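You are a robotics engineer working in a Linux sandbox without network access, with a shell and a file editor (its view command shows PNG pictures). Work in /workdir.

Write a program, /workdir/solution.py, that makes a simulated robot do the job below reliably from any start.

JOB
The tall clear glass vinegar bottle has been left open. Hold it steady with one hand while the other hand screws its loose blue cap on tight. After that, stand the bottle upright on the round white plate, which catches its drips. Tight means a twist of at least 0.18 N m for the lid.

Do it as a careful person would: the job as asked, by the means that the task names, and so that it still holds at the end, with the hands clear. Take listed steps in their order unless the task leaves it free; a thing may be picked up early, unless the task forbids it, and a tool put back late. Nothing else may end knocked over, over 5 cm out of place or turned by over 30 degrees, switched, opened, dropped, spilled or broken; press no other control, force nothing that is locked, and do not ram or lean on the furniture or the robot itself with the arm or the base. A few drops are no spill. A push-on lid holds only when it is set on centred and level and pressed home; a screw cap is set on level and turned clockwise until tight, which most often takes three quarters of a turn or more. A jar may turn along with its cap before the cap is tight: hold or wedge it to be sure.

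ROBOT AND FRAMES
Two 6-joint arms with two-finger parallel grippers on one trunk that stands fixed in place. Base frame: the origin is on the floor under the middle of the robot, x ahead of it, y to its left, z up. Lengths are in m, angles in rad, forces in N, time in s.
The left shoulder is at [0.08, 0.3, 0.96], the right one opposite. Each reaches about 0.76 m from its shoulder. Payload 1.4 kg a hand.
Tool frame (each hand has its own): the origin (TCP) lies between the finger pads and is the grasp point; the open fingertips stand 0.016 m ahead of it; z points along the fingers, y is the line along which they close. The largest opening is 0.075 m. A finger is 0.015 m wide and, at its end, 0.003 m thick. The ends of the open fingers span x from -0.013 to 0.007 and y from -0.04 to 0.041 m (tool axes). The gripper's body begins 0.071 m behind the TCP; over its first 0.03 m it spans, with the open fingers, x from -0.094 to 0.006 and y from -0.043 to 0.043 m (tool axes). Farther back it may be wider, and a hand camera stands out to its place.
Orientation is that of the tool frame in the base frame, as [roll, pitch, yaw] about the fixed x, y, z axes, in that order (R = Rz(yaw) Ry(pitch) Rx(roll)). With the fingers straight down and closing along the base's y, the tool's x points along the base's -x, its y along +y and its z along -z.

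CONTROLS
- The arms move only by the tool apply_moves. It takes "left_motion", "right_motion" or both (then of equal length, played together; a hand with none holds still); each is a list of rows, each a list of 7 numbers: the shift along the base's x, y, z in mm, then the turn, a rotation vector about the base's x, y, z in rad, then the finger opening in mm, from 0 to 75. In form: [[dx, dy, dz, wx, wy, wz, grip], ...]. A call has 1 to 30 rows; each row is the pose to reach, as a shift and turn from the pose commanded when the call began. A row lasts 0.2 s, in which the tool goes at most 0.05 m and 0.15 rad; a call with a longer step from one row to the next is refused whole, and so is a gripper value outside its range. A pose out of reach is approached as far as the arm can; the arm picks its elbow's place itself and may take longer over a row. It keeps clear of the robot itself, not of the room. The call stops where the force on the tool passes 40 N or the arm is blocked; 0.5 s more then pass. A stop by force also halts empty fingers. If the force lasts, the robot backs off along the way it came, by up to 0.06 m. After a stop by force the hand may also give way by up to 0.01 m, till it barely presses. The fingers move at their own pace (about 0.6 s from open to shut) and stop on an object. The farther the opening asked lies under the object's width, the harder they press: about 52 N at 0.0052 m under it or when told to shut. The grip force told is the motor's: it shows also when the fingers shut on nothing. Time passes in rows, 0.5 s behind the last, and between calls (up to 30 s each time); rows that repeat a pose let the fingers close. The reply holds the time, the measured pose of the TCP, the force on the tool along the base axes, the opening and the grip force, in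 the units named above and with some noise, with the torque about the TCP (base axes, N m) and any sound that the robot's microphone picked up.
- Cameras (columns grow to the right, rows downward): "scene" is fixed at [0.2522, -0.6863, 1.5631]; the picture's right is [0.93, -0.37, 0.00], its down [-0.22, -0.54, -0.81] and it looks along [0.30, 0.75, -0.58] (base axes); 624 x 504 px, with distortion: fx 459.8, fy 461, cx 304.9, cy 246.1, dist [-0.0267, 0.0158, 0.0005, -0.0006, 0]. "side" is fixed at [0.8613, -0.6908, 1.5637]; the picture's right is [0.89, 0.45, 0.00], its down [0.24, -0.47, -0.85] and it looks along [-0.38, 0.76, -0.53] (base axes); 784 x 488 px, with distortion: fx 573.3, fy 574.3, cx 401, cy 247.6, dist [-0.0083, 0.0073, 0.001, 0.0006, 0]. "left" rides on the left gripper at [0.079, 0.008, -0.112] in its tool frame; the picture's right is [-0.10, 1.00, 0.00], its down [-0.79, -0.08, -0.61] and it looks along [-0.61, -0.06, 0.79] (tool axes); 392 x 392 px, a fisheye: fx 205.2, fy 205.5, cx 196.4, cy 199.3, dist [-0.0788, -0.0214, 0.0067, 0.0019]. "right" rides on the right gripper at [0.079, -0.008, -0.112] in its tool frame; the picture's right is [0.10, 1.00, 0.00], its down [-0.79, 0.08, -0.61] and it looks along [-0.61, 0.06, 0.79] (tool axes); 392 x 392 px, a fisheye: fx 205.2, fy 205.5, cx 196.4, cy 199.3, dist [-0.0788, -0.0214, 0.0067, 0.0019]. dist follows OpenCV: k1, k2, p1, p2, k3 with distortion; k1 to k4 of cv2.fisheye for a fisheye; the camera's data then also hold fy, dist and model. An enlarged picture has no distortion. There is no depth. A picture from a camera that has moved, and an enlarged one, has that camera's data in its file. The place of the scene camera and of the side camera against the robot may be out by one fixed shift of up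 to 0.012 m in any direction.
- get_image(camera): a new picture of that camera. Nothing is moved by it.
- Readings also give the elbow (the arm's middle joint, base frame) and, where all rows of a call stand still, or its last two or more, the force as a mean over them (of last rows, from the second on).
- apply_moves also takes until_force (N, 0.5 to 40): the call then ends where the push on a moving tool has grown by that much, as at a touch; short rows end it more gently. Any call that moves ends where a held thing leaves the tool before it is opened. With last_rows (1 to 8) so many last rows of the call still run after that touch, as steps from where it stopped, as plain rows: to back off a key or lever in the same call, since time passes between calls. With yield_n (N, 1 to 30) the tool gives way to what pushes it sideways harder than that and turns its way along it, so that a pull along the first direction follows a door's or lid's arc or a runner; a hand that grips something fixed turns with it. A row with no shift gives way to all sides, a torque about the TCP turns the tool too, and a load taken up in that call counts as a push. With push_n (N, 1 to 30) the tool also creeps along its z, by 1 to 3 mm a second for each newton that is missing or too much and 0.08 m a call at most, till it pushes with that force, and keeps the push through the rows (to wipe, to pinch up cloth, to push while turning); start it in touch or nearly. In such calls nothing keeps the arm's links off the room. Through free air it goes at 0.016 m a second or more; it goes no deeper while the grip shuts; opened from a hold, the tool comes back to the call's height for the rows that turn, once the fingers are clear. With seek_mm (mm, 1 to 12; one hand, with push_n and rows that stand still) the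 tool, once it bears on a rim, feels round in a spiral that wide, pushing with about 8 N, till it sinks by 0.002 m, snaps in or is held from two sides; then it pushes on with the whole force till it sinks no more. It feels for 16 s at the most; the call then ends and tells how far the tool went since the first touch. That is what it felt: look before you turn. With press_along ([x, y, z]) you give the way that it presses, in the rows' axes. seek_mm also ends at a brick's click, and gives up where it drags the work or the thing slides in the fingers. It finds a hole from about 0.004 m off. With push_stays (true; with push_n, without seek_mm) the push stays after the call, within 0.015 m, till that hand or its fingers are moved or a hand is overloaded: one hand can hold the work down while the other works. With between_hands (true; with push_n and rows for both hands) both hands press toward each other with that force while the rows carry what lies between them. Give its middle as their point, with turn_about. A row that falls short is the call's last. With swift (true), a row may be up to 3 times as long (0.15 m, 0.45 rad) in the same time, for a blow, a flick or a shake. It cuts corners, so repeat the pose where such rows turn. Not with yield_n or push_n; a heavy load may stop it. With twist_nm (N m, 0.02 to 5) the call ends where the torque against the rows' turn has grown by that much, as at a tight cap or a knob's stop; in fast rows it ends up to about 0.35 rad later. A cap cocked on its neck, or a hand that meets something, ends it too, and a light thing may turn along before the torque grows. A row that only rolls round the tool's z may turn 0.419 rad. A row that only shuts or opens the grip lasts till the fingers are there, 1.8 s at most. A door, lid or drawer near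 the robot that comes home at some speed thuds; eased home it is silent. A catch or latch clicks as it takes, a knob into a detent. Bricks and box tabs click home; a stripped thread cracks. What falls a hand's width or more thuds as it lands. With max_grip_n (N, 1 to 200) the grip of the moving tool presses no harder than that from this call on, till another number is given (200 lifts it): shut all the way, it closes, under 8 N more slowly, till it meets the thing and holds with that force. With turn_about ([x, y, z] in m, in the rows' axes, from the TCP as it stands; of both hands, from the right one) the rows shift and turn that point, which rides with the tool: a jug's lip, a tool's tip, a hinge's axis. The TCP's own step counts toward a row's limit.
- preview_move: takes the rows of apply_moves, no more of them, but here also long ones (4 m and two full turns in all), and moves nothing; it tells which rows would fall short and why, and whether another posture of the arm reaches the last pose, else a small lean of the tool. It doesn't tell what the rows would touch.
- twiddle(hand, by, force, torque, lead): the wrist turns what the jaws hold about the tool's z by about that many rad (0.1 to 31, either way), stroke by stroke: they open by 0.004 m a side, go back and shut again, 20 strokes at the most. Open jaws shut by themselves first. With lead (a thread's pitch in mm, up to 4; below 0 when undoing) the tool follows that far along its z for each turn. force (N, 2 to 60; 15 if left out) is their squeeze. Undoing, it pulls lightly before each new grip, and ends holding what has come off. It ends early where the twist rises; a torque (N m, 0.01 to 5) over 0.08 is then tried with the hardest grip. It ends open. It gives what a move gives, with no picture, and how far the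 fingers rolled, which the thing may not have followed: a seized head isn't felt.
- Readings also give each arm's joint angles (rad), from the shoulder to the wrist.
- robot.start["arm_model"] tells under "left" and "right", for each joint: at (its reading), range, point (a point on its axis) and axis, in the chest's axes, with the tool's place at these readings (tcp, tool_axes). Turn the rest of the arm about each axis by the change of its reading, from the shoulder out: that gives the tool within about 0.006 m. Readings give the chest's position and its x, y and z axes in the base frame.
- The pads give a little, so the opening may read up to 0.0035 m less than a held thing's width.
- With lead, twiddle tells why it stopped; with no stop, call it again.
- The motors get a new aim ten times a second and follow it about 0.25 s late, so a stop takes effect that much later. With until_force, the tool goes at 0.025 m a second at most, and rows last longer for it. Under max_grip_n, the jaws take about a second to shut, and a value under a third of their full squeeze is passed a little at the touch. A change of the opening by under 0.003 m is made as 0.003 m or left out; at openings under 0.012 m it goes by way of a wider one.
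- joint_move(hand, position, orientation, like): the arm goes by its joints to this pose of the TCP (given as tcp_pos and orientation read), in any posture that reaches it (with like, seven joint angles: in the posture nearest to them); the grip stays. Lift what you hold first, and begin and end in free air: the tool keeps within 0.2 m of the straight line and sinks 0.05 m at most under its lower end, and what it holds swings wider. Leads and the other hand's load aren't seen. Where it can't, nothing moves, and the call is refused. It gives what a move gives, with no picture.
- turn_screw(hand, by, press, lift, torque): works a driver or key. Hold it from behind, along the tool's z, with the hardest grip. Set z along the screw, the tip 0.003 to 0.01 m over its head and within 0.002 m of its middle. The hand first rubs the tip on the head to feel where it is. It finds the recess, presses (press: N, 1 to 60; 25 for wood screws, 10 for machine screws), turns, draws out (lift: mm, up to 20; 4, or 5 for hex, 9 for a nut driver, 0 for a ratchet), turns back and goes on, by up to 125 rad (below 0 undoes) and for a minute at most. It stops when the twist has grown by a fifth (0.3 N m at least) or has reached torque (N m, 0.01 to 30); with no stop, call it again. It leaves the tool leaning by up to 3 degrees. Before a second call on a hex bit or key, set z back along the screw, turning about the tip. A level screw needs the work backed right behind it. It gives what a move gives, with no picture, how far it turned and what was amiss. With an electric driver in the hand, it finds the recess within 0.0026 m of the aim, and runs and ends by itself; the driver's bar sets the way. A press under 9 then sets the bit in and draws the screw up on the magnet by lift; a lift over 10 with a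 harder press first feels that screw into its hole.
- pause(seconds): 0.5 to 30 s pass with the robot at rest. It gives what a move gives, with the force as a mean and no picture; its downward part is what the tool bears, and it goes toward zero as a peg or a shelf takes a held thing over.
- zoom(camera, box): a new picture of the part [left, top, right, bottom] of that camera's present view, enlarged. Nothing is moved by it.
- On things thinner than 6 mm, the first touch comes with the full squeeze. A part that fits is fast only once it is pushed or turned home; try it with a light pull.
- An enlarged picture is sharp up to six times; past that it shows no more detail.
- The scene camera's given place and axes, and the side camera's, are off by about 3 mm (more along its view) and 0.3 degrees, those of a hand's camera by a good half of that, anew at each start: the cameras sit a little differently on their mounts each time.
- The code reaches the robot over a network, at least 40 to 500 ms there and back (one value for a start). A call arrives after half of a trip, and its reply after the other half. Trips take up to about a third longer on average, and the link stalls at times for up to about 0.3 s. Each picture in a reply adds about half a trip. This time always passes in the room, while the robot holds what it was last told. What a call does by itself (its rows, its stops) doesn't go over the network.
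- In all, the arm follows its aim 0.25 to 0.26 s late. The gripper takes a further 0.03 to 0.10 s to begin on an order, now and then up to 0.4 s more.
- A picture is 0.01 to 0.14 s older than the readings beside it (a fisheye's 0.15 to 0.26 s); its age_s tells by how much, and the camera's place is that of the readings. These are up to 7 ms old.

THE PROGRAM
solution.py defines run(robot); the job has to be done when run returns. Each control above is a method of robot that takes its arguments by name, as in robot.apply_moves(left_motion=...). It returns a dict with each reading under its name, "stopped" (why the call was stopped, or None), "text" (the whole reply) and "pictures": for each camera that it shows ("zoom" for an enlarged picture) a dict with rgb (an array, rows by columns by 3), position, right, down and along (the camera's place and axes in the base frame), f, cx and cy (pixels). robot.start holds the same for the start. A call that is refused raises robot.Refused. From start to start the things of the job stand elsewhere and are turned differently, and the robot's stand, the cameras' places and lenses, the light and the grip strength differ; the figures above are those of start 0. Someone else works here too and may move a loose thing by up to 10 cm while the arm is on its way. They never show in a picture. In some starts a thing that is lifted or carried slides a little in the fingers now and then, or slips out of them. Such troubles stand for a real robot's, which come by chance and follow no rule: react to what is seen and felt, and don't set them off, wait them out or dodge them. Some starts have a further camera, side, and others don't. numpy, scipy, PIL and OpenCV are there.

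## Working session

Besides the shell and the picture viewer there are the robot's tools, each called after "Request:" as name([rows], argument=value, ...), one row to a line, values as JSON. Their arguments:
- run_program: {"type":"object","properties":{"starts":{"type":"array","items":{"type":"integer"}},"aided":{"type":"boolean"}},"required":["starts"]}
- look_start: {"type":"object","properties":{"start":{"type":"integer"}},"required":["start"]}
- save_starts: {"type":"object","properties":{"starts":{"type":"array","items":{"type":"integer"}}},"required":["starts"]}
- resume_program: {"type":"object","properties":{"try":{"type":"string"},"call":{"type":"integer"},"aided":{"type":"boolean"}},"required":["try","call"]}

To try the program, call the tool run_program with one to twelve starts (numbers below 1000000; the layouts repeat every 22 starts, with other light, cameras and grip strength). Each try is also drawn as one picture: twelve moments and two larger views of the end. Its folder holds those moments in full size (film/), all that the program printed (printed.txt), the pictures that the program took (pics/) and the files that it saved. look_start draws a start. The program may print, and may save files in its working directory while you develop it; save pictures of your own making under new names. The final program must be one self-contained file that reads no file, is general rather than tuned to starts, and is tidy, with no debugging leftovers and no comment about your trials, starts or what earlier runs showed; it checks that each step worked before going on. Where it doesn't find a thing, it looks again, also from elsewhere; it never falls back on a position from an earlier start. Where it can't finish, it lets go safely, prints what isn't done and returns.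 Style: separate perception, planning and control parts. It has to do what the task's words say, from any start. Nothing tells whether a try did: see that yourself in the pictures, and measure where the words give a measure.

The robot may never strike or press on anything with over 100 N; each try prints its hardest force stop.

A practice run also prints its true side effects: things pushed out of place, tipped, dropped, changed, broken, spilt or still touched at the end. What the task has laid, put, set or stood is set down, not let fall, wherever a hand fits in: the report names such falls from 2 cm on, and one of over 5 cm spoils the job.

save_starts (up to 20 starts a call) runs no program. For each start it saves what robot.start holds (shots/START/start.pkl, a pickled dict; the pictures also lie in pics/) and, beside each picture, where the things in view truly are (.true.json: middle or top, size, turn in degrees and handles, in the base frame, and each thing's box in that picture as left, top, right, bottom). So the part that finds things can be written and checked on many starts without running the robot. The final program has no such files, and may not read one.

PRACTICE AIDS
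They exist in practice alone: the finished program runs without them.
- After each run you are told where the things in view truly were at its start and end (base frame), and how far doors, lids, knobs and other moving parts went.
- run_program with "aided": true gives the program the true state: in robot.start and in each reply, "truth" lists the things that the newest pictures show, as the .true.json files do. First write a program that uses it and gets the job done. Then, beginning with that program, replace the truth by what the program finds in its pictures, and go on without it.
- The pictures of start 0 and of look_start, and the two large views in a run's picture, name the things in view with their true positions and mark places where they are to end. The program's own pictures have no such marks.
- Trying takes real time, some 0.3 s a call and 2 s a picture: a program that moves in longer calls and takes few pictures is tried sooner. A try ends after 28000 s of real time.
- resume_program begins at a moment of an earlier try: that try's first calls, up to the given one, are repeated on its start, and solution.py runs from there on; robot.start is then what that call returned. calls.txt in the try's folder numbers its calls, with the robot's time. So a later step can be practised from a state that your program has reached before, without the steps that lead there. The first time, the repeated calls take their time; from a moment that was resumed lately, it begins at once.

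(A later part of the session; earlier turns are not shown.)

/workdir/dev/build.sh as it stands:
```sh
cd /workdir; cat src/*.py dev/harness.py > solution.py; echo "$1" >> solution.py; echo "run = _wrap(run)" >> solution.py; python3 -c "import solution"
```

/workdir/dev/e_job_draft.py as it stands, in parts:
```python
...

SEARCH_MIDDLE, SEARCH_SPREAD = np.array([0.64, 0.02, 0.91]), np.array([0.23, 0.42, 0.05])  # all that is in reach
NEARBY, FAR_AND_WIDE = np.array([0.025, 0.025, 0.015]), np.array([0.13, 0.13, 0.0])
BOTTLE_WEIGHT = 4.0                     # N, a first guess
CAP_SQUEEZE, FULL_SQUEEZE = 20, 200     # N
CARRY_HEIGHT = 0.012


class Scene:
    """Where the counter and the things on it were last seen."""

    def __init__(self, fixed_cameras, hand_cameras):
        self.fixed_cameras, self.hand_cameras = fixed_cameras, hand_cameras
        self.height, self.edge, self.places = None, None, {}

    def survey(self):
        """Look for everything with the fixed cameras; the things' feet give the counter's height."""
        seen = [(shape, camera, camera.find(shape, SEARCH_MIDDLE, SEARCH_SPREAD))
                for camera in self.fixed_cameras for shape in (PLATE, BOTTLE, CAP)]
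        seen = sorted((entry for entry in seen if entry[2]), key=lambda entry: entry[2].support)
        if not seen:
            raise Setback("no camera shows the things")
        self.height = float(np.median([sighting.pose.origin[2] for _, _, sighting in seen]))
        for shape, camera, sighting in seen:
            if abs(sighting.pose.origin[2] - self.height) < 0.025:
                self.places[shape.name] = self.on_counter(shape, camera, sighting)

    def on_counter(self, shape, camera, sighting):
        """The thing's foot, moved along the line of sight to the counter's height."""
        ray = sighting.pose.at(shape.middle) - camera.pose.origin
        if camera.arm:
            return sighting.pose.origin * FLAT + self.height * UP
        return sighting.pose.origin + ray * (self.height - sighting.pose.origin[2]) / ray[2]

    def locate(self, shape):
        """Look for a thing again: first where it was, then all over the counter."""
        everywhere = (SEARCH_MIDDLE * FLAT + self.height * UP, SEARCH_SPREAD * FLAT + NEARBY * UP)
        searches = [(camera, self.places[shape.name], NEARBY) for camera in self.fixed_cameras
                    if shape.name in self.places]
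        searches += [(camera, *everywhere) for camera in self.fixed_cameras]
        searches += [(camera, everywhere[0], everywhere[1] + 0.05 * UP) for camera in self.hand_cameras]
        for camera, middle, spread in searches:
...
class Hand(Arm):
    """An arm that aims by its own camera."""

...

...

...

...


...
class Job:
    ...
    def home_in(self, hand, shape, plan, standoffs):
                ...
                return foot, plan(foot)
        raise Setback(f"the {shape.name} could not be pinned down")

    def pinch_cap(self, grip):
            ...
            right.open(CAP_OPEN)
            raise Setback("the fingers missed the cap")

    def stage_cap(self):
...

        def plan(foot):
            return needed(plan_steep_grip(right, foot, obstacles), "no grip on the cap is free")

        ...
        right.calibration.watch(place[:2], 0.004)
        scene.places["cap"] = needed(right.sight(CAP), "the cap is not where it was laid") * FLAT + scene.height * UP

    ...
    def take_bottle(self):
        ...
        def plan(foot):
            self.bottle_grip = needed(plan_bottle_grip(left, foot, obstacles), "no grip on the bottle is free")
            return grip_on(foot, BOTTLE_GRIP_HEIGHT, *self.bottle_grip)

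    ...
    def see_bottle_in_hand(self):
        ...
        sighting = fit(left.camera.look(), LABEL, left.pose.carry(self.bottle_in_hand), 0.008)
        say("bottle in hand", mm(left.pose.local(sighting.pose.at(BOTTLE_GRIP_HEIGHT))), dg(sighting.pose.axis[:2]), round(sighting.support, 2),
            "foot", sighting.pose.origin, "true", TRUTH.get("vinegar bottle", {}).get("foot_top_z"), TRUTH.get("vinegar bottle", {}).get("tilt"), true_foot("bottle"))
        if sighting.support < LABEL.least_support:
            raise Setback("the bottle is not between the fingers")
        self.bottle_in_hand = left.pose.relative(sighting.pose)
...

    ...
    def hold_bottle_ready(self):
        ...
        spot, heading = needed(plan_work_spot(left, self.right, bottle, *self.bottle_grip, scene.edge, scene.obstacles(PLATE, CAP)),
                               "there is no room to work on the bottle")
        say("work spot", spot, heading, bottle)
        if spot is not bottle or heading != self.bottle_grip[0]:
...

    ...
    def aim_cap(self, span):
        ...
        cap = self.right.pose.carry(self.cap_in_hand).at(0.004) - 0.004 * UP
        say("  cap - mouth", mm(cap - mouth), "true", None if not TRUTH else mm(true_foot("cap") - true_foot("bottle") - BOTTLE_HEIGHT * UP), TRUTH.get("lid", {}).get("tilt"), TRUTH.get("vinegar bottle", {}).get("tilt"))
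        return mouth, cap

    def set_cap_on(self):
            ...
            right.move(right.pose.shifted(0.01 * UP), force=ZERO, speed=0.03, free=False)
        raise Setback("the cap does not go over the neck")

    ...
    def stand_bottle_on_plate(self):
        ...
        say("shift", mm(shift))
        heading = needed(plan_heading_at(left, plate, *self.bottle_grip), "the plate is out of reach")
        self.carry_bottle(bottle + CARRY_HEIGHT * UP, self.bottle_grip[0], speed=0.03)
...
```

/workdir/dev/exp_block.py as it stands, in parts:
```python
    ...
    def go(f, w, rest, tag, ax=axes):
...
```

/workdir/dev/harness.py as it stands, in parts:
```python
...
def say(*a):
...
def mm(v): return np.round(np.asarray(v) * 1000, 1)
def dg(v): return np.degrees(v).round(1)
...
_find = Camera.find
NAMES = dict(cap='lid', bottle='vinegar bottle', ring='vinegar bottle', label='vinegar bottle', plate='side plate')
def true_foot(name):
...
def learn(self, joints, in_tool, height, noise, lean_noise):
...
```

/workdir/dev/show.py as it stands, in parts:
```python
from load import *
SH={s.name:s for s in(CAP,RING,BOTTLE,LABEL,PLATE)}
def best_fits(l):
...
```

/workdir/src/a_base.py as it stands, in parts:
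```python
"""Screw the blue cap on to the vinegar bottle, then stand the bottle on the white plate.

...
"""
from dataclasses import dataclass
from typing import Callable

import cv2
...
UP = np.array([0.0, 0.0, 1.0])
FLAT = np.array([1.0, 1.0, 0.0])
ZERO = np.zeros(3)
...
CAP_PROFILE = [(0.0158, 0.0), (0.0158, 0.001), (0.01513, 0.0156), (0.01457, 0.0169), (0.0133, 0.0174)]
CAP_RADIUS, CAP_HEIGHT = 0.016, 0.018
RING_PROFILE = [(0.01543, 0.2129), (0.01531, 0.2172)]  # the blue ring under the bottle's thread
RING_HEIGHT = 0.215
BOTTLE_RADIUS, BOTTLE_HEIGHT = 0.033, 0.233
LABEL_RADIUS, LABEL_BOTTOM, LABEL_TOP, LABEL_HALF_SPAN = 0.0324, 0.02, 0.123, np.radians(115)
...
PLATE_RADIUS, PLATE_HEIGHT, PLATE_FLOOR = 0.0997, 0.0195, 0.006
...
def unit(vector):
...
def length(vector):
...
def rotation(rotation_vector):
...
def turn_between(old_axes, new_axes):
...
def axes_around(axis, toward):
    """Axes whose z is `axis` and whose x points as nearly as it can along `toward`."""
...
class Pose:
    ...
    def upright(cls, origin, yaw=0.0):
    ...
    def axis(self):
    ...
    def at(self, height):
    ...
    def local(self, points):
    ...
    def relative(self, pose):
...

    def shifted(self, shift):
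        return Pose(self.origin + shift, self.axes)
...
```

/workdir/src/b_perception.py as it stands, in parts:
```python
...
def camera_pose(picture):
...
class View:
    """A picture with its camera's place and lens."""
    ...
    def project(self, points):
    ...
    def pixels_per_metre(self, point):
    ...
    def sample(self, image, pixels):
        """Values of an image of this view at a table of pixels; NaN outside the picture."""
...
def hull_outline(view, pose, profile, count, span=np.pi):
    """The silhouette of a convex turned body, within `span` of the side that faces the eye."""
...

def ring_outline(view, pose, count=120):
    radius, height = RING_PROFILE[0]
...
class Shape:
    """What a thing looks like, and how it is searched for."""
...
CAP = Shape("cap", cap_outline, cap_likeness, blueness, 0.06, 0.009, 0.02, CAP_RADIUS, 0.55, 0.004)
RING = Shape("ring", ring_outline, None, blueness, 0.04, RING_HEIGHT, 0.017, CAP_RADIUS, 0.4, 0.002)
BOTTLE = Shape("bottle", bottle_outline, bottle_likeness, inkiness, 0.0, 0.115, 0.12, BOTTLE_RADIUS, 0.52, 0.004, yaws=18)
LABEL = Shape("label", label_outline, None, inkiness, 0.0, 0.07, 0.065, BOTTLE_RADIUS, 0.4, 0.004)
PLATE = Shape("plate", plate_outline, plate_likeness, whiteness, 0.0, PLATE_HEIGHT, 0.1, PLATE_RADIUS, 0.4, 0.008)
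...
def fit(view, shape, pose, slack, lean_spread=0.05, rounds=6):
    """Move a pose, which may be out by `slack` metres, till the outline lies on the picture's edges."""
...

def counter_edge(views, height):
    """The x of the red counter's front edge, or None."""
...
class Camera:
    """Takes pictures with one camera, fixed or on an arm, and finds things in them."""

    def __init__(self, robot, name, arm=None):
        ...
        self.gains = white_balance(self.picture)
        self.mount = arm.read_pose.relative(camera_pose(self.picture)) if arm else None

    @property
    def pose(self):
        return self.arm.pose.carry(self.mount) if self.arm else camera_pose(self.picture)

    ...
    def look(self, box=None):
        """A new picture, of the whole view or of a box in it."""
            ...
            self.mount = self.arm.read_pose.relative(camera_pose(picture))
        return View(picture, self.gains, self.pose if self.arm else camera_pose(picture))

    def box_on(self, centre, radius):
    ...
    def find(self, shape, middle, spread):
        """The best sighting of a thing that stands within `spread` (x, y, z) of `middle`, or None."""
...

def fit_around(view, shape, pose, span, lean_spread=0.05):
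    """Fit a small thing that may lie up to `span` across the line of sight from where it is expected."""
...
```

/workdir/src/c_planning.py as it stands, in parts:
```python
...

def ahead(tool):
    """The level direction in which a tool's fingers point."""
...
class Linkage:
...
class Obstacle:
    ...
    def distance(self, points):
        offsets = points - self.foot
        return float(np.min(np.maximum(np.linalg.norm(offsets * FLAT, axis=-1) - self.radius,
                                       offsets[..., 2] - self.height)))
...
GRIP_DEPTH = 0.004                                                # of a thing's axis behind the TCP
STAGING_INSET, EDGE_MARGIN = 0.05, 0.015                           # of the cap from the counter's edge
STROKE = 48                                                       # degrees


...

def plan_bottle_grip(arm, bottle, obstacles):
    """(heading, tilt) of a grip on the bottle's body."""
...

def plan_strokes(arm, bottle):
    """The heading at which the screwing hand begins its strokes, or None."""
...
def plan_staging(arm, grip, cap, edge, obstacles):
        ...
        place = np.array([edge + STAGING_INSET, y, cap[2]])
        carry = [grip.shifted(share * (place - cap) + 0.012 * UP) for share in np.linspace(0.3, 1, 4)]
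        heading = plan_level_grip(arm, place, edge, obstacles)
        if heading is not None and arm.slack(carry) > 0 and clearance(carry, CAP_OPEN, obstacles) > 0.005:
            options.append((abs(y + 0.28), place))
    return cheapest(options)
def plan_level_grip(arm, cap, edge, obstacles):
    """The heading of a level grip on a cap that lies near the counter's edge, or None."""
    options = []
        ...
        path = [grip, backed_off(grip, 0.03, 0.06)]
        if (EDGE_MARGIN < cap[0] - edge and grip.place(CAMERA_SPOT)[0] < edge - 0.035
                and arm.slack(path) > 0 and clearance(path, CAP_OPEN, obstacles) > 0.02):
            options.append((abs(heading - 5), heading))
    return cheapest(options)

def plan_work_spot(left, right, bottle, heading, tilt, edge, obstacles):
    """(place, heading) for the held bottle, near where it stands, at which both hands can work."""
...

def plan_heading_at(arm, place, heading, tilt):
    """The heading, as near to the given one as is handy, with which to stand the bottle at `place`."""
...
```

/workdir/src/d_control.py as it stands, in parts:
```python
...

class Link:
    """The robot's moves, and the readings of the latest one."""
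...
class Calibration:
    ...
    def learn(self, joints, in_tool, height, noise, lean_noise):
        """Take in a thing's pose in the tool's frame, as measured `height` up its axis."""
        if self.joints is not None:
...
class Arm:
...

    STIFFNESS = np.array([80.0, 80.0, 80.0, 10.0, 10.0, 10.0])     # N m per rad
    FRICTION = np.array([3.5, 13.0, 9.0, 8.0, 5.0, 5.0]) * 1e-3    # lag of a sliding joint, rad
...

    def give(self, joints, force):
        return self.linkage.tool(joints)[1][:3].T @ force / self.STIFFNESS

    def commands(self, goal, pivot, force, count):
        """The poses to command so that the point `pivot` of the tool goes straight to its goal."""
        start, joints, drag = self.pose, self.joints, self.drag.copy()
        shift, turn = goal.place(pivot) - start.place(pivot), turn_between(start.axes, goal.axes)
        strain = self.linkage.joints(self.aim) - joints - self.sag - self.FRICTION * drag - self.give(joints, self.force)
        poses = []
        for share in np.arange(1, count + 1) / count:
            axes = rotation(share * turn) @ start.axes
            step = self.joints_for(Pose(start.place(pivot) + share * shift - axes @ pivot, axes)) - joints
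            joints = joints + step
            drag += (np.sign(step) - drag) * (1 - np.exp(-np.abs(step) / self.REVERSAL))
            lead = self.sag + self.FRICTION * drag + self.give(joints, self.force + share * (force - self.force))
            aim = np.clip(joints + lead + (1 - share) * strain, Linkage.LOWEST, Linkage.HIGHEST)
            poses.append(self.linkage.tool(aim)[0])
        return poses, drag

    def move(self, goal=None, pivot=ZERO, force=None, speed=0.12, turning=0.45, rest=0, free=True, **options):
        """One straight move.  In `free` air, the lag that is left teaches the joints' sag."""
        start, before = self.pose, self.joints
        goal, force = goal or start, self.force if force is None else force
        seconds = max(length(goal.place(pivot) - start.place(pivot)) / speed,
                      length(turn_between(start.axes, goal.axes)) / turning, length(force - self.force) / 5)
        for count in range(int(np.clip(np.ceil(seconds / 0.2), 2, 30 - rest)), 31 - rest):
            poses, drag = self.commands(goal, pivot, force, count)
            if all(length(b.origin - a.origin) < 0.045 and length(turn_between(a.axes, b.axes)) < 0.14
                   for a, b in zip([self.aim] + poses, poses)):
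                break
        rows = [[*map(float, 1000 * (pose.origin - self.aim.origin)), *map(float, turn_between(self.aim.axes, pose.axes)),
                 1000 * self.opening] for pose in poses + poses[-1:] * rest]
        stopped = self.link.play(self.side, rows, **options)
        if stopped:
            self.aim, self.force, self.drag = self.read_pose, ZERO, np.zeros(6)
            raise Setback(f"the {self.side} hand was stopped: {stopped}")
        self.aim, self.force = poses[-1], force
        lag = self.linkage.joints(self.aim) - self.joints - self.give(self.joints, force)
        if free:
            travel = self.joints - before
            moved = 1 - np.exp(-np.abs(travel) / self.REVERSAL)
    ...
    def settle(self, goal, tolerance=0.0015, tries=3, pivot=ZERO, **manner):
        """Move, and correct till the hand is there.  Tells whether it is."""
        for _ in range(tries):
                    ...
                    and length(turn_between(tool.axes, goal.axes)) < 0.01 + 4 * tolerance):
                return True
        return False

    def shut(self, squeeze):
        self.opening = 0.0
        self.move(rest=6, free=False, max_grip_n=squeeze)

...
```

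```bash
cd /workdir; for s in 1 8; do sed -n '/true-read/,$p' runs/018_start$s/log.txt | cut -c1-330; done
```

```text
[32 28s] true-read [  1.3   7.9 -28.8] [1.7 6.4 2.2]
[33 30s] press -2.5 0 err [-0.8 -0.1 -1.7] lead [ -3.1  -0.9 -37.1] [ 2.   5.1 -0.2] [-10.8, 5.2, 0.7]
[34 31s] press -3.5 0 err [ 0.1  0.5 -0.9] lead [ -6.5   1.4 -39.2] [ 2.3  6.1 -0.2] [11.0, -3.3, 4.6]
[35 32s] press -4.5 0 err [-1.5  1.1 -2.1] lead [ -7.1   1.7 -50.9] [ 3.1  7.8 -0.5] [7.7, -2.8, 6.6]
[36 33s] press -5.5 0 err [-2.6  2.1 -2.8] lead [ -8.3   2.1 -63. ] [ 3.8  9.6 -0.4] [6.4, -2.8, 6.1]
[37 34s] press -6.5 0 err [-2.6  2.8 -4.9] lead [-10.6   1.2 -82.9] [ 4.8 11.7 -0.4] [-11.2, 5.1, 4.7]
[38 35s] press -7.5 0 err [-3.6  0.8 -5. ] lead [-13.4   3.2 -89.2] [ 5.7 13.3 -0.2] [-6.0, 3.4, 6.0]
[39 38s] rest 0 2 err [-4.2  3.6  0.8] lead [-0.4 -3.3 11.3] [-1.4 -1.6 -0.4] [-6.5, 3.3, -0.2]
[40 39s] rest 0 2 err [-2.1  1.8  0.1] lead [ 0.4 -3.7 -3. ] [-0.6 -0.1 -0.3] [1.2, -0.1, 2.7]
[41 40s] lift 2.5 0 err [ -7.7   3.1 -11. ] lead [ 1.7 -2.7 41. ] [-3.3 -5.8 -0.4] [-16.8, 8.4, -2.5]
[42 42s] STOPPED stopped in row 2 (left hand): the arm was blocked; the commanded pose is now the measured one
[42 42s] BLOCK clock: 41.8
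left_tcp_pos: [0.6769, -0.0625, 1.0643]
left_orientation: [2.398, 1.505, 1.494]
left_ft_force: [3.3, -1.1, 0.8]
left_moment: [0.1, 0.12, 0.07]
left_gripper_width: 0.0637
left_gripper_force: 58.2
left_joint angles: [0.429, 0.979, 0.0, 0.778, -0.131, 1.098, -0.072]
left_elbow: [0.2771, 0.2001, 1.1071]
right_tcp_pos: [0.3802, -0.3105, 1.1001]
right_orientation: [-3.14, 1.014, -2.793]
right_ft_force: [-0.3, -0.5, 0.3]
right_moment: [0.04, -0.02, -0.01]
right_gripper_width: 0.075
right_gripper_force: 0.0
right_joint angles: [-0.237, -0.417, 0.0, 1.955, 0.674, 1.084, -0.337]
right_elbow:
[42 42s] lift 3.0 0 err [ -5.9   3.7 -13.8] lead [0. 0. 0.] [0. 0. 0.] [3.3, -1.1, 0.8]
[43 43s] rest 0 2 err [-1.7 -0.4  1.3] lead [-1.4  0.2  6.6] [-0.4 -0.8 -0.1] [6.0, -1.4, 0.7]
[44 45s] rest 0 2 err [-1.4  0.4  0.2] lead [ 1.   0.2 -4.8] [-0.1  0.3  0.2] [-1.4, 0.5, 0.5]
[32 31s] true-read [  1.  -12.1  31.8] [-7.1 -2.6 -1. ]
[33 33s] press -2.5 0 err [ 0.1  1.3 -1.1] lead [ -7.2   0.7 -34.7] [ 2.3  5.  -0.7] [-4.1, 3.1, 0.9]
[34 34s] press -3.5 0 err [-0.1  1.4 -1.2] lead [-11.    2.1 -47.3] [ 3.2  6.2 -0.5] [-0.3, -0.4, 4.1]
[35 35s] press -4.5 0 err [-0.4  1.1 -1.6] lead [-15.2   3.4 -48.6] [ 3.7  7.  -0.6] [4.4, -0.7, 5.3]
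[36 36s] STOPPED stopped in row 2 (left hand): the arm was blocked; the commanded pose is now the measured one
[36 36s] BLOCK clock: 36.3
left_tcp_pos: [0.642, -0.0484, 1.0]
left_orientation: [2.951, 1.345, 2.107]
left_ft_force: [1.5, -1.7, 0.9]
left_moment: [-0.15, 0.05, 0.05]
left_gripper_width: 0.0653
left_gripper_force: 55.9
left_joint angles: [0.457, 0.822, 0.0, 1.161, -0.173, 1.199, -0.131]
left_elbow: [0.251, 0.206, 1.1402]
right_tcp_pos: [0.379, -0.31, 1.1002]
right_orientation: [-3.131, 1.016, -2.787]
right_ft_force: [0.4, 0.4, 0.2]
right_moment: [0.02, 0.0, 0.03]
right_gripper_width: 0.075
right_gripper_force: 0.0
right_joint angles: [-0.234, -0.426, 0.0, 1.962, 0.67, 1.089, -0.337]
right_elbow: [-0.0259, -
[36 36s] press -5.5 0 err [ 1.   1.  -0.5] lead [0. 0. 0.] [0. 0. 0.] [1.5, -1.7, 0.9]
[37 38s] rest 0 2 err [ 0.7  0.4 -0.1] lead [-1.2 -2.7 -0.4] [ 0.3  0.2 -0.6] [-3.3, 1.2, -0.7]
[38 39s] rest 0 2 err [ 0.4  0.8 -0.1] lead [-1.2 -3.4 -2.4] [ 0.1  0.2 -0.7] [-4.1, 2.4, -0.9]
[39 41s] lift 2.5 0 err [ -3.7   2.  -12.8] lead [ 2.3 -5.6 56.4] [-3.7 -6.7 -0.6] [-2.3, 2.3, -6.3]
[40 42s] lift 3.0 0 err [ -4.4   1.6 -11.9] lead [ 4.8 -5.6 66.3] [-4.6 -8.5 -0.2] [0.5, 0.4, -6.7]
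[41 43s] lift 3.5 0 err [ -4.    1.7 -10.3] lead [ 5.7 -5.5 71.4] [-5.  -9.2 -0. ] [2.2, -1.1, -6.5]
[42 44s] lift 3.75 0 err [-2.7  1.6 -6.2] lead [ 5.2 -5.4 70.6] [-5.  -9.3 -0.2] [4.5, -2.6, -3.4]
[43 45s] lift 4.0 0 err [-3.2  0.2 -5.4] lead [ 5.5 -4.2 70.8] [-5.  -9.5  0. ] [3.3, -1.9, -4.6]
[44 46s] lift 4.25 0 err [-2.1  0.6 -4. ] lead [ 5.3 -3.3 69. ] [-5.  -9.3 -0.2] [5.4, -3.2, -3.9]
[45 47s] lift 4.5 0 err [-2.1  0.5 -1.4] lead [ 5.8 -2.7 67.9] [-5.  -9.3 -0.2] [0.1, -0.7, -4.9]
[46 49s] rest 0 2 err [-3.2  2.2  0.1] lead [ 2.7 -0.4 -9.9] [-0.3  0.1  0.2] [-1.3, 0.8, 1.7]
[47 51s] rest 0 2 err [-3.   2.2 -0.1] lead [ 2.6 -1.1 -8.4] [-0.4 -0.1  0.3] [-6.7, 3.9, 1.9]
```

```bash
cd /workdir; for d in runs/014* runs/015* runs/016*; do python3 - $d <<'E'
import sys,re
L=open(sys.argv[1]+'/log.txt').read().split('\n'); o={}; side='right'
for l in L:
    m=re.search(r'find (left|right)',l)
    if m: side=m.group(1)
    if ' ring ' in l: side='right'
    m=re.search(r'offsets (\[.*?\])',l)
    if m: o[side]=m.group(1)
print(sys.argv[1][5:],o)
E
done; python3 dev/show.py 420 3 016_start8:22f,23f 016_start10:19f,20f 2>/dev/null; grep -n "get_image" runs/016_start8/calls.txt | head -8
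```

```text
015_start0 {'right': '[-0.2 -0.1  0.1  0.7  0.9 -1.8]', 'left': '[ 0.   0.4  0.4 -0.5 -0.6 -0.8]'}
016_start1 {'right': '[ 0.   1.1  0.2  1.8  0.3 -1.3]', 'left': '[ 0.5  0.6  0.3  5.5  2.5 -0.7]'}
016_start10 {'right': '[ 0.   0.1  0.2  0.4  1.5 -0. ]', 'left': '[-0.2 -0.1  0.2  2.8 -0.5  1.7]'}
016_start17 {'right': '[-0.7  0.8 -0.1  2.7 -0.4  2.8]', 'left': '[ 0.1  0.1  0.3 -4.  -0.8  1. ]'}
016_start2 {'right': '[ 0.6 -0.1  0.2 -1.6 -1.2  0.2]', 'left': '[0.5 0.1 0.3 0.8 1.  1. ]'}
016_start3 {'right': '[ 0.1 -0.3  0.  -1.1 -0.3  1.5]', 'left': '[ 0.3  0.5  0.5 -0.3 -0.3 -1.2]'}
016_start4 {'right': '[ 0.2  0.1 -0.1  1.2 -0.3 -1.7]', 'left': '[0.8 0.3 0.2 3.1 1.5 3.6]'}
016_start5 {'right': '[ 0.4  0.4 -0.1  2.1 -2.2 -1. ]', 'left': '[ 0.1  0.3  0.3 -3.3 -0.4  0.4]'}
016_start8 {'right': '[-0.1  0.1  0.1 -0.5 -0.8  0.1]', 'left': '[-0.1 -0.3  0.2 -7.1 -1.8 -5.1]'}
1:1 0.2 s get_image
3:3 0.8 s get_image
5:5 1.8 s get_image
7:7 2.5 s get_image
9:9 3.1 s get_image
11:11 4.1 s get_image
14:14 5.1 s get_image
15:15 5.4 s get_imageTraceback (most recent call last):
  File "<stdin>", line 2, in <module>
FileNotFoundError: [Errno 2] No such file or directory: 'runs/014_start44/log.txt'
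Traceback (most recent call last):
  File "<stdin>", line 2, in <module>
FileNotFoundError: [Errno 2] No such file or directory: 'runs/014_start45/log.txt'
Traceback (most recent call last):
  File "<stdin>", line 2, in <module>
FileNotFoundError: [Errno 2] No such file or directory: 'runs/014_start48/log.txt'
Traceback (most recent call last):
  File "<stdin>", line 2, in <module>
FileNotFoundError: [Errno 2] No such file or directory: 'runs/014_start52/log.txt'
```

View /workdir/runs/016_start8/film.png

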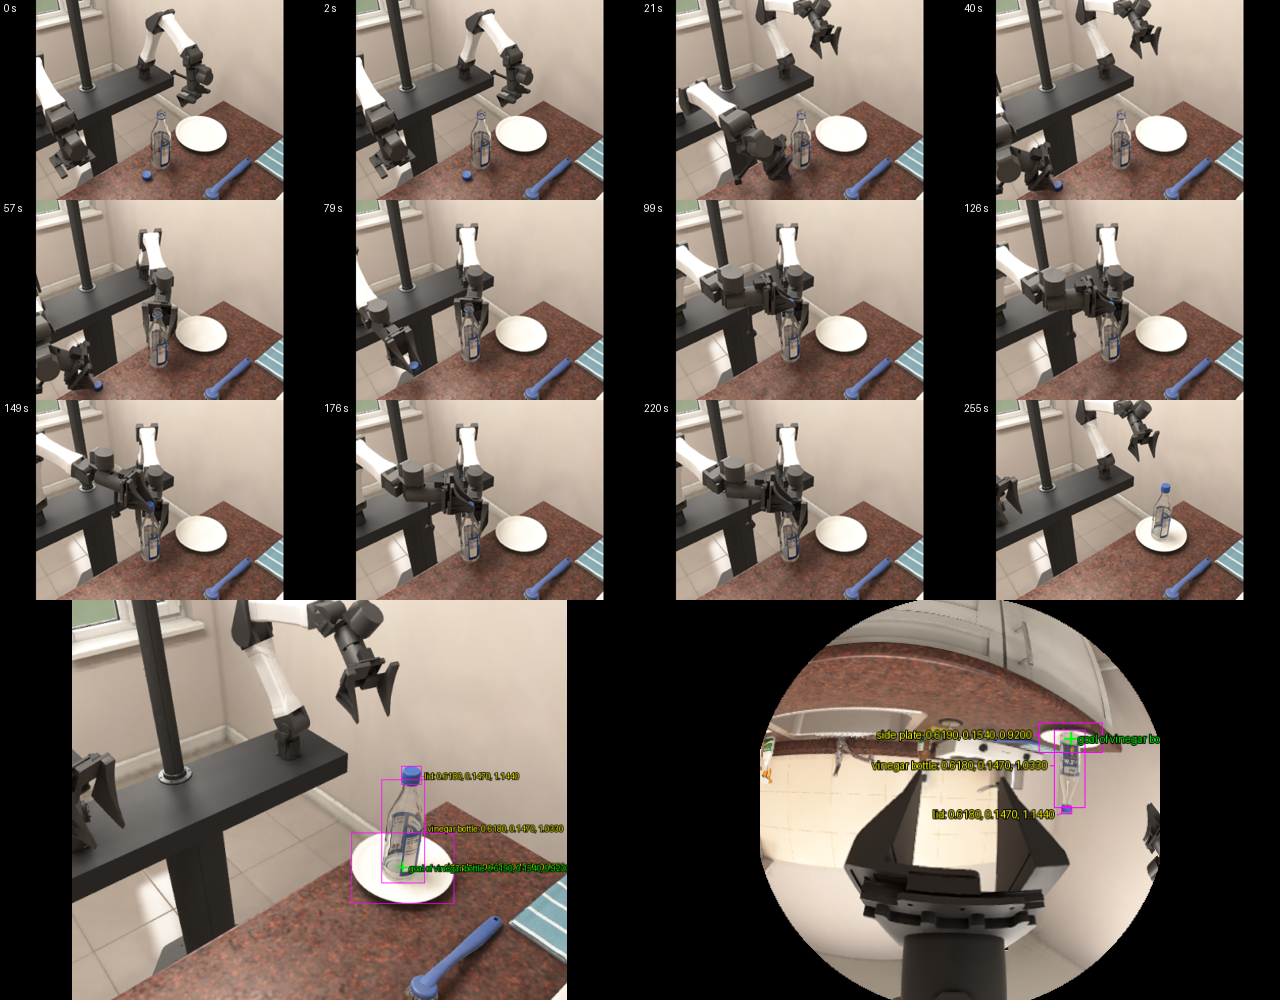

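```bash
cd /workdir; python3 - <<'E'
p='src/a_base.py'; s=open(p).read()
s=s.replace("from dataclasses import dataclass\n","from dataclasses import dataclass\nfrom enum import Enum\n")
s=s.replace("RING_HEIGHT = 0.215\n","RING_HEIGHT, CAP_SEAT = 0.215, 0.2187  # of the ring's middle, and of the tight cap's foot\n")
s=s.replace('''    def shifted(self, shift):''','''    def foot(self, height):
        """Where the origin would be if the thing were set upright about its point at `height`."""
        return self.at(height) - height * UP

    def shifted(self, shift):''')
open(p,'w').write(s)

p='src/b_perception.py'; s=open(p).read()
s=s.replace('''def ring_outline(''','''def held_cap_outline(view, pose):
    """Seen from below, without the far rim, which the bottle's neck may hide."""
    return hull_outline(view, pose, CAP_PROFILE, 120, np.radians(115))


def ring_outline(''',1)
s=s.replace('''RING = Shape(''','''HELD_CAP = Shape("held cap", held_cap_outline, None, blueness, 0.06, 0.009, 0.02, CAP_RADIUS, 0.45, 0.004)
RING = Shape(''',1)
old=s[s.index("def fit_around("):]
s=s.replace(old,'')
fit_around='''def fit_around(view, shape, pose, span):
    """Fit a small thing that may lie up to `span` from where it is expected."""
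    middle = pose.at(shape.middle)
    sight = axes_around(unit(middle - view.eye), UP)
    steps = np.arange(-span, span + 1e-6, 0.001)
    shifts = np.stack(np.meshgrid(steps, steps), -1).reshape(-1, 2) @ sight[:, :2].T
    tint = np.clip(shape.tint(view.rgb), 0, 0.25)
    options = []
    for depth in np.arange(-(span // 0.012), span // 0.012 + 1) * 0.012:
        deeper = pose.shifted(depth * sight[:, 2])
        points, normals = shape.outline(view, deeper)
        pixels = view.project(points + shifts[:, None])
        step = 0.001 * view.pixels_per_metre(middle) * normals
        contrast = np.nan_to_num(view.sample(tint, pixels - step) - view.sample(tint, pixels + step)).mean(1)
        options.append(fit(view, shape, deeper.shifted(shifts[contrast.argmax()]), 0.003))
    return max(options, key=lambda sighting: sighting.support)


'''
s=s.replace("def counter_edge(",fit_around+"def counter_edge(",1)
s=s.replace('''        self.mount = arm.read_pose.relative(camera_pose(self.picture)) if arm else None
''','''        self.mount = arm.read_pose.relative(camera_pose(self.picture)) if arm else None
        self.shift = ZERO               # brings a fixed camera to agree with the other
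''')
s=s.replace("return self.arm.pose.carry(self.mount) if self.arm else camera_pose(self.picture)","return self.arm.pose.carry(self.mount) if self.arm else camera_pose(self.picture).shifted(self.shift)")
s=s.replace("return View(picture, self.gains, self.pose if self.arm else camera_pose(picture))","""            return View(picture, self.gains, self.pose)
        return View(picture, self.gains, camera_pose(picture).shifted(self.shift))""".lstrip(' ').join(['    ','']))
s=s.rstrip('\n')+'''


SEARCH_MIDDLE, SEARCH_SPREAD = np.array([0.64, 0.02, 0.91]), np.array([0.23, 0.42, 0.05])  # all that is in reach
NEARBY = np.array([0.03, 0.03, 0.015])


class Scene:
    """Where the counter and the things on it were last seen, by the fixed cameras' reckoning."""

    def __init__(self, fixed_cameras):
        self.cameras = fixed_cameras
        self.height, self.edge, self.places = None, None, {}

    def survey(self):
        """Look for everything.  What both cameras see aligns them; the things' feet give the counter's height."""
        shapes = (PLATE, BOTTLE, CAP)
        seen = [[camera.find(shape, SEARCH_MIDDLE, SEARCH_SPREAD) for shape in shapes] for camera in self.cameras]
        gaps = [first.pose.origin - last.pose.origin for first, last in zip(seen[0], seen[-1]) if first and last]
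        gaps = [gap for gap in gaps if length(gap) < 0.045]
        half_gap = np.mean(gaps, 0) / 2 if gaps else ZERO
        found = []
        for camera, sightings, shift in zip(self.cameras, seen, (-half_gap, half_gap)):
            camera.shift = camera.shift + shift
            found += [(sighting.support, shape, camera, sighting.pose.shifted(shift))
                      for shape, sighting in zip(shapes, sightings) if sighting]
        if found:
            self.height = float(np.median([pose.origin[2] for *_, pose in found]))
        for _, shape, camera, pose in sorted(found, key=lambda entry: entry[0]):
            if abs(pose.origin[2] - self.height) < 0.025:
                self.places[shape.name] = foot_at_height(camera, shape, pose, self.height)

    def see(self, shape, middle, spread=NEARBY):
        """The foot of a thing that is near `middle` and at its height, or None."""
        for camera in self.cameras:
            sighting = camera.find(shape, middle, spread)
            if sighting:
                return foot_at_height(camera, shape, sighting.pose, middle[2])
        return None

    def locate(self, shape, hand_cameras=()):
        """Look for a thing where it was, then all over the counter.  Tells whether it was seen."""
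        middle, spread = SEARCH_MIDDLE * FLAT + self.height * UP, SEARCH_SPREAD * FLAT + NEARBY * UP
        place = self.see(shape, self.places[shape.name]) if shape.name in self.places else None
        if place is None:
            place = self.see(shape, middle, spread)
        for camera in hand_cameras:
            sighting = None if place is not None else camera.find(shape, middle, spread + 0.05 * UP)
            if sighting:
                place = sighting.pose.origin
        if place is not None:
            self.note(shape, place)
        return place is not None

    def note(self, shape, place):
        self.places[shape.name] = place * FLAT + self.height * UP
'''
s=s.replace("SEARCH_MIDDLE, SEARCH_SPREAD = np","""def foot_at_height(camera, shape, pose, height):
    \"\"\"A seen thing's foot, moved along the line of sight to its known height.\"\"\"
    ray = pose.at(shape.middle) - camera.pose.origin
    return pose.origin + ray * (height - pose.origin[2]) / ray[2]


SEARCH_MIDDLE, SEARCH_SPREAD = np""",1)
open(p,'w').write(s)

p='src/c_planning.py'; s=open(p).read()
s=s.replace('''STAGING_INSET, EDGE_MARGIN = 0.05, 0.015                           # of the cap from the counter's edge
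STROKE = 48                                                       # degrees
''','''STAGING_INSET = 0.05                                              # of the cap from the counter's edge
STROKE = 48                                                       # degrees
HOLDING_HEADING, HOLDING_TILT = -50, 84                           # leave room for the screwing hand
CARRY_HEIGHT = 0.015
''')
old=s[s.index("def plan_bottle_grip("):s.index("def plan_strokes(")]
s=s.replace(old,'''def plan_bottle_grip(arm, bottle, obstacles, stays):
    """A grip on the bottle's body; if the bottle `stays` there, one that is out of the other hand's way."""
    options = []
    for tilt in range(HOLDING_TILT, 94, 3):
        for heading in range(-70, 31, 4):
            grip = grip_on(bottle, BOTTLE_GRIP_HEIGHT, heading, tilt)
            path = [grip, backed_off(grip, 0.0, 0.015), backed_off(grip, 0.06, 0.01), backed_off(grip, 0.12, 0.03)]
            slack, room = arm.slack(path), clearance(path, WIDE_OPEN, obstacles)
            if slack > 0 and room > 0.002:
                awkward = (tilt - HOLDING_TILT) / 6 + abs(heading - HOLDING_HEADING) / (20 if stays else 100)
                options.append((awkward + 0.15 / (slack + 0.03) + 0.01 / min(room, 0.03), grip))
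    return cheapest(options)


''')
s=s.replace('''        if (EDGE_MARGIN < cap[0] - edge and grip.place(CAMERA_SPOT)[0] < edge - 0.035
                and arm.slack(path) > 0 and clearance(path, CAP_OPEN, obstacles) > 0.02):
            options.append((abs(heading - 5), heading))''','''        if (grip.place(CAMERA_SPOT)[0] < edge - 0.035 and arm.slack(path) > 0
                and clearance(path, CAP_OPEN, obstacles) > 0.02):
            options.append((abs(heading - 5), grip))''')
s=s.replace('"""The heading of a level grip on a cap that lies near the counter\'s edge, or None."""','"""A level grip on a cap that lies near the counter\'s edge, or None."""')
s=s.replace('''        heading = plan_level_grip(arm, place, edge, obstacles)
        if heading is not None and arm.slack(carry) > 0 and clearance(carry, CAP_OPEN, obstacles) > 0.005:
''','''        if (plan_level_grip(arm, place, edge, obstacles) and arm.slack(carry) > 0
                and clearance(carry, CAP_OPEN, obstacles) > 0.005):
''').replace("share * (place - cap) + 0.012 * UP","share * (place - cap) + CARRY_HEIGHT * UP")
old=s[s.index("def plan_work_spot("):s.index("def plan_heading_at(")]
s=s.replace(old,'''def can_work_at(left, right, bottle, heading, cap):
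    """Whether the right hand can fetch the cap and screw it on while the left holds the bottle so."""
    first = plan_strokes(right, bottle)
    grips = [grip_on(bottle, BOTTLE_GRIP_HEIGHT + rise, heading, HOLDING_TILT) for rise in (0, 0.035)]
    return (first is not None and first - STROKE - heading > 55 and left.slack(grips) > 0.05
            and (cap is None or bottle[1] - cap[1] > 0.11))


def plan_work_spot(left, right, bottle, cap, edge, obstacles):
    """A free place for the bottle, near where it stands, at which both hands can work."""
    options = []
    for x in np.arange(max(edge + BOTTLE_RADIUS + 0.03, 0.55), 0.68, 0.015):
        for y in np.arange(-0.14, 0.12, 0.015):
            spot = np.array([x, y, bottle[2]])
            grip = grip_on(spot, BOTTLE_GRIP_HEIGHT, HOLDING_HEADING, HOLDING_TILT)
            if (all(obstacle.distance(spot) > BOTTLE_RADIUS + 0.02 for obstacle in obstacles)
                    and clearance([grip], WIDE_OPEN, obstacles) > 0.002
                    and can_work_at(left, right, spot, HOLDING_HEADING, cap)):
                options.append((5 * length(spot - bottle) + (70 - plan_strokes(right, spot)) / 8, spot))
    return cheapest(options)


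def plan_carry_height(start, end, obstacles):
    """How high over the counter to carry the bottle's foot."""
    way = np.linspace(start, end, 20)
    return CARRY_HEIGHT + max((obstacle.height for obstacle in obstacles
                               if obstacle.distance(way) < BOTTLE_RADIUS + 0.02), default=0.0)


''')
s=s.replace('''def ahead(tool):''','''def heading_of(tool):
    return float(np.degrees(np.arctan2(tool.axis[1], tool.axis[0])))


def tilt_of(tool):
    """Also, for a held thing's pose in the tool's frame, the tool's tilt at which that thing is upright."""
    return float(np.degrees(np.arccos(-tool.axis[2])))


def ahead(tool):''')
s=s.replace('''        offsets = points - self.foot
''','''        offsets = np.atleast_2d(points) - self.foot
''')
open(p,'w').write(s)

p='src/d_control.py'; s=open(p).read()
s=s.replace('''class Link:''','''class Blocked(Setback):
    """A move ended with the hand too far from its aim."""


def needed(value, lack):
    if value is None:
        raise Setback(lack)
    return value


class Link:''',1)
old=s[s.index("    def give(self"):s.index("        lag = self.linkage.joints(self.aim)")]
s=s.replace(old,'''    def give(self, joints, force):
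        """How far the joints yield when the hand pushes with this force."""
        return self.linkage.tool(joints)[1][:3].T @ force / self.STIFFNESS

    @property
    def softness(self):
        """How far the hand yields to each newton from above or below."""
        return float(self.linkage.tool(self.joints)[1][2] @ self.give(self.joints, UP))

    def press(self, newtons):
        """A downward push, lessened where it would take the aim so far that the arm counts as blocked."""
        room = 0.055 - (self.pose.origin - self.read_pose.origin)[2]
        return -np.clip(room / self.softness, 0.3, newtons) * UP

    def route(self, goals, pivot, force, speed, turning):
        """Poses, a row apart, on which the point `pivot` of the tool goes straight to each goal in turn.

        Each comes with the share of the way to the first goal that is done.
        """
        route, start = [], self.pose
        for goal in goals:
            shift, turn = goal.place(pivot) - start.place(pivot), turn_between(start.axes, goal.axes)
            seconds = max(length(shift) / speed, length(turn) / turning, 0 if route else length(force - self.force) / 5)
            count, first = int(np.clip(np.ceil(seconds / self.ROW_TIME), 2, 24 - len(route))), not route
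            for share in np.arange(1, count + 1) / count:
                axes = rotation(share * turn) @ start.axes
                route.append((Pose(start.place(pivot) + share * shift - axes @ pivot, axes), share if first else 1.0))
            start = goal
        return route

    def aims(self, route, force, ease):
        """The poses to command so that the hand follows a route, and the joints' drag at its end."""
        joints, drag, aims = self.joints, self.drag.copy(), []
        strain = self.linkage.joints(self.aim) - joints - self.sag - self.FRICTION * drag - self.give(joints, self.force)
        for pose, share in route:
            step = self.joints_for(pose) - joints
            joints = joints + step
            drag += (np.sign(step) - drag) * (1 - np.exp(-np.abs(step) / self.REVERSAL))
            give = self.give(joints, self.force + share * (force - self.force))
            aims.append(joints + self.sag + self.FRICTION * drag + give + (1 - share) * strain)
        if ease:
            eased = aims[-1] + self.FRICTION * np.where(np.abs(give) > self.FRICTION, -0.5 * np.sign(give) - drag, 0)
            aims += [aims[-1], aims[-1], eased]
        return [self.linkage.tool(np.clip(aim, Linkage.LOWEST, Linkage.HIGHEST))[0] for aim in aims], drag

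    def rows(self, aims):
        rows = []
        for last, aim in zip([self.aim] + aims, aims):
            shift, turn = aim.origin - last.origin, turn_between(last.axes, aim.axes)
            count = int(max(length(shift) / 0.045, length(turn) / 0.14)) + 1
            for share in np.arange(1, count + 1) / count:
                rows.append([*(1000 * (last.origin + share * shift - self.aim.origin)).tolist(),
                             *turn_between(self.aim.axes, rotation(share * turn) @ last.axes).tolist(),
                             1000 * self.opening])
        return rows

    def move(self, goal=None, pivot=ZERO, force=None, via=(), speed=0.12, turning=0.45, rest=0,
             ease=False, free=True, **options):
        """Move straight to a goal, and end up pushing with `force`.

        With `ease`, the joints' friction is left to bear part of that force in the end.
        In `free` air, the lag that remains teaches the joints' sag.
        """
        before, force = self.joints, self.force if force is None else force
        aims, drag = self.aims(self.route([*via, goal or self.pose], pivot, force, speed, turning), force, ease)
        stopped = self.link.play(self.side, self.rows(aims + aims[-1:] * rest), **options)
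        if stopped:
            self.aim, self.force, self.drag = self.read_pose, ZERO, np.zeros(6)
            raise (Blocked if "blocked" in stopped else Setback)(f"the {self.side} hand {stopped}")
        self.aim, self.force = aims[-1], force
''')
s=s.replace('''    STIFFNESS = np.array([80.0''','''    ROW_TIME = 0.2
    STIFFNESS = np.array([80.0''')
s=s.replace('''        """Move, and correct till the hand is there.  Tells whether it is."""''','''        """Move, and correct till the hand is there."""''')
s=s.replace('''                return True
        return False

    def shut''','''                return

    def shut''')
open(p,'w').write(s)
E
cat > src/e_job.py <<'E'


# ======================================================================================
# The hands' skills
# ======================================================================================


class Hand(Arm):
    """An arm that aims by its own camera."""

    LOOKOUTS = [(0.38, 0.31, 1.1), (0.38, 0.2, 1.16), (0.34, 0.38, 1.06)]  # the left hand's; the first is home
    PIVOT_HEIGHT = 0.0                  # the point of a held thing's axis that moves are about

    def __init__(self, link, side, scene):
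        super().__init__(link, side)
        self.scene, self.camera = scene, Camera(link.robot, side, self)
        self.mirror = 1 if side == "left" else -1
        self.bias = ZERO                # where this hand finds things, less where the scene has them
        self.held = None                # the held thing's pose in the tool's frame
        self.tilt = LEVEL_TILT          # the tool's tilt at which the held thing is upright

    @property
    def edge(self):
        return self.scene.edge + self.bias[0]

    def place_of(self, shape):
        return self.scene.places[shape.name] + self.bias

    def obstacles(self, *shapes):
        heights = {"bottle": BOTTLE_HEIGHT, "cap": CAP_HEIGHT, "plate": PLATE_HEIGHT}
        return [Obstacle(self.place_of(shape), shape.breadth, heights[shape.name])
                for shape in shapes if shape.name in self.scene.places]

    @property
    def pivot(self):
        return self.held.at(self.PIVOT_HEIGHT)

    @property
    def held_foot(self):
        return self.pose.carry(self.held).foot(self.PIVOT_HEIGHT)

    def placing(self, foot, heading):
        """The tool's pose at which the held thing is upright with its foot at `foot`."""
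        axes = tool_axes(heading, self.tilt)
        return Pose(foot + self.PIVOT_HEIGHT * UP - axes @ self.pivot, axes)

    def go_to_lookout(self, index=0):
        place = np.array(self.LOOKOUTS[index]) * [1, self.mirror, 1]
        self.move(Pose(place, tool_axes(-20 * self.mirror, 58)), force=ZERO, rest=1)

    def unfold(self):
        """Rise in front of the counter, and turn the camera toward it."""
        if tilt_of(self.pose) < 30:
            self.move(Pose(self.pose.origin * FLAT + [-0.01, 0.0, 1.0], tool_axes(0, 5)))
        self.go_to_lookout()

    def watch(self, shape, spread):
        self.calibration.watch(self.place_of(shape)[:2], spread)

    def learn_from(self, shape, sighting):
        """Calibrate by a sighting, and give the thing's pose as it is then reckoned."""
        in_tool = self.pose.relative(sighting.pose)
        distance = length(in_tool.at(shape.middle) - self.camera.mount.origin)
        self.calibration.learn(self.joints, in_tool, shape.middle, 0.001 + 0.06 * distance ** 2,
                               0.02 if shape is BOTTLE else 0.05)
        return self.pose.carry(in_tool)

    def sight(self, shape):
        """The pose of the watched thing, looked for where it should be and then around there, or None."""
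        spread = 3 * self.calibration.doubt(self.joints) + 0.008
        for wider in (0.0, 0.13):
            sighting = self.camera.find(shape, self.calibration.foot, spread + wider * FLAT)
            if sighting:
                return self.learn_from(shape, sighting)
        return None

    def home_in(self, shape, plan, standoffs):
        """Near the watched thing in steps, with a look at each.  Gives its pose and the planned grip."""
        foot, last = self.calibration.foot, len(standoffs) - 1
        grip = plan(foot)
        stage = last if length(self.pose.origin - grip.origin) < 0.06 else 0
        for _ in range(3 * len(standoffs) + 2):
            self.settle(standoffs[stage](grip), tolerance=0.006, tries=2, rest=1)
            thing = needed(self.sight(shape), f"the {self.side} hand lost sight of the {shape.name}")
            shift, foot = thing.foot(shape.middle) - foot, thing.foot(shape.middle)
            if length((foot - self.scene.places[shape.name]) * FLAT) < 0.035:
                self.bias = (foot - self.scene.places[shape.name]) * FLAT
            self.scene.note(shape, foot - self.bias)
            if length(shift * FLAT) > 0.03:
                say("MOVED", shape.name, mm(shift))
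                self.move(backed_off(self.pose, 0.04 * stage, 0.03))
                grip, stage = plan(foot), 0
                continue
            grip = plan(foot) if stage == 0 else grip.shifted(shift)
            if stage == last and length(shift) < 0.006:
                return thing, grip
            stage = min(stage + 1, last)
        raise Setback(f"the {shape.name} could not be pinned down")


class BottleHand(Hand):
    """The left hand: takes, steadies and carries the bottle."""

    PIVOT_HEIGHT = BOTTLE_GRIP_HEIGHT
    FULL_SQUEEZE = 200

    def __init__(self, link, scene):
        super().__init__(link, "left", scene)
        self.weight = 4.0               # N; corrected with each lift
        self.heading = HOLDING_HEADING
        self.tilt_error = 0.0           # of the held bottle's lean as the camera sees it
        self.floor = None               # the counter's height by this hand's reckoning
        self.stood_at = None            # where the bottle was last seen or set standing

    @property
    def grips(self):
        return self.held is not None and 0.056 < self.width < 0.07

    def see_bottle(self, expected):
        """The pose of a bottle that is between the fingers or just before them."""
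        view = self.camera.look()
        sighting = fit(view, LABEL, expected, 0.008)
        if sighting.support < LABEL.least_support + 0.2:
            sighting = max(sighting, fit(view, LABEL, expected, 0.025), key=lambda other: other.support)
        say("bottle in hand", mm(self.pose.local(sighting.pose.at(BOTTLE_GRIP_HEIGHT))), dg(sighting.pose.axis[:2]), round(sighting.support, 2), "foot", sighting.pose.foot(BOTTLE_GRIP_HEIGHT), "true", true_foot("bottle"), TRUTH.get("vinegar bottle", {}).get("tilt"))
        if sighting.support < LABEL.least_support:
            raise Setback("the bottle is not between the fingers")
        return sighting.pose

    def check_grip(self):
        """See how the bottle now lies in the fingers, for it may have slid."""
        if not self.grips:
            raise Setback("the bottle has left the hand")
        self.held = self.pose.relative(self.see_bottle(self.pose.carry(self.held)))
        self.tilt = tilt_of(self.held) + self.tilt_error

    def take_bottle(self, stays):
        def plan(foot):
            grip = plan_bottle_grip(self, foot, self.obstacles(PLATE, CAP), stays)
            return needed(grip, "no grip on the bottle is free")

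        self.watch(BOTTLE, 0.008)
        standoffs = [lambda grip, back=back, up=up: backed_off(grip, back, up)
                     for back, up in ((0.19, 0.07), (0.12, 0.025), (0.065, 0.005))]
        bottle, grip = self.home_in(BOTTLE, plan, standoffs)
        self.heading = heading_of(grip)
        self.clasp(bottle, tilt_of(grip), (0.036, 0.0))
        on_plate = length((self.stood_at - self.place_of(PLATE)) * FLAT) < PLATE_RADIUS
        self.floor = self.stood_at[2] - PLATE_FLOOR * on_plate

    def clasp(self, bottle, tilt, standoffs):
        """Slide the open fingers round the standing bottle, centre them and shut them."""
        for back in standoffs:
            grip = grip_on(bottle.foot(self.PIVOT_HEIGHT), BOTTLE_GRIP_HEIGHT, self.heading, tilt)
            self.settle(backed_off(grip, back, 0.0), tolerance=0.002, tries=2, speed=0.04, rest=1)
            bottle = self.see_bottle(bottle)
        aside = self.pose.local(bottle.at(self.PIVOT_HEIGHT))[1]
        if abs(aside) > 0.002:
            self.settle(self.pose.shifted(aside * self.pose.axes[:, 1]), tries=2, speed=0.02)
        self.shut(self.FULL_SQUEEZE)
        self.held = self.pose.relative(bottle)
        self.check_grip()
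        self.tilt_error = float(np.clip(tilt_of(self.pose) - tilt_of(self.held), -2.5, 2.5))
        self.tilt = tilt_of(self.held) + self.tilt_error
        self.stood_at = self.held_foot
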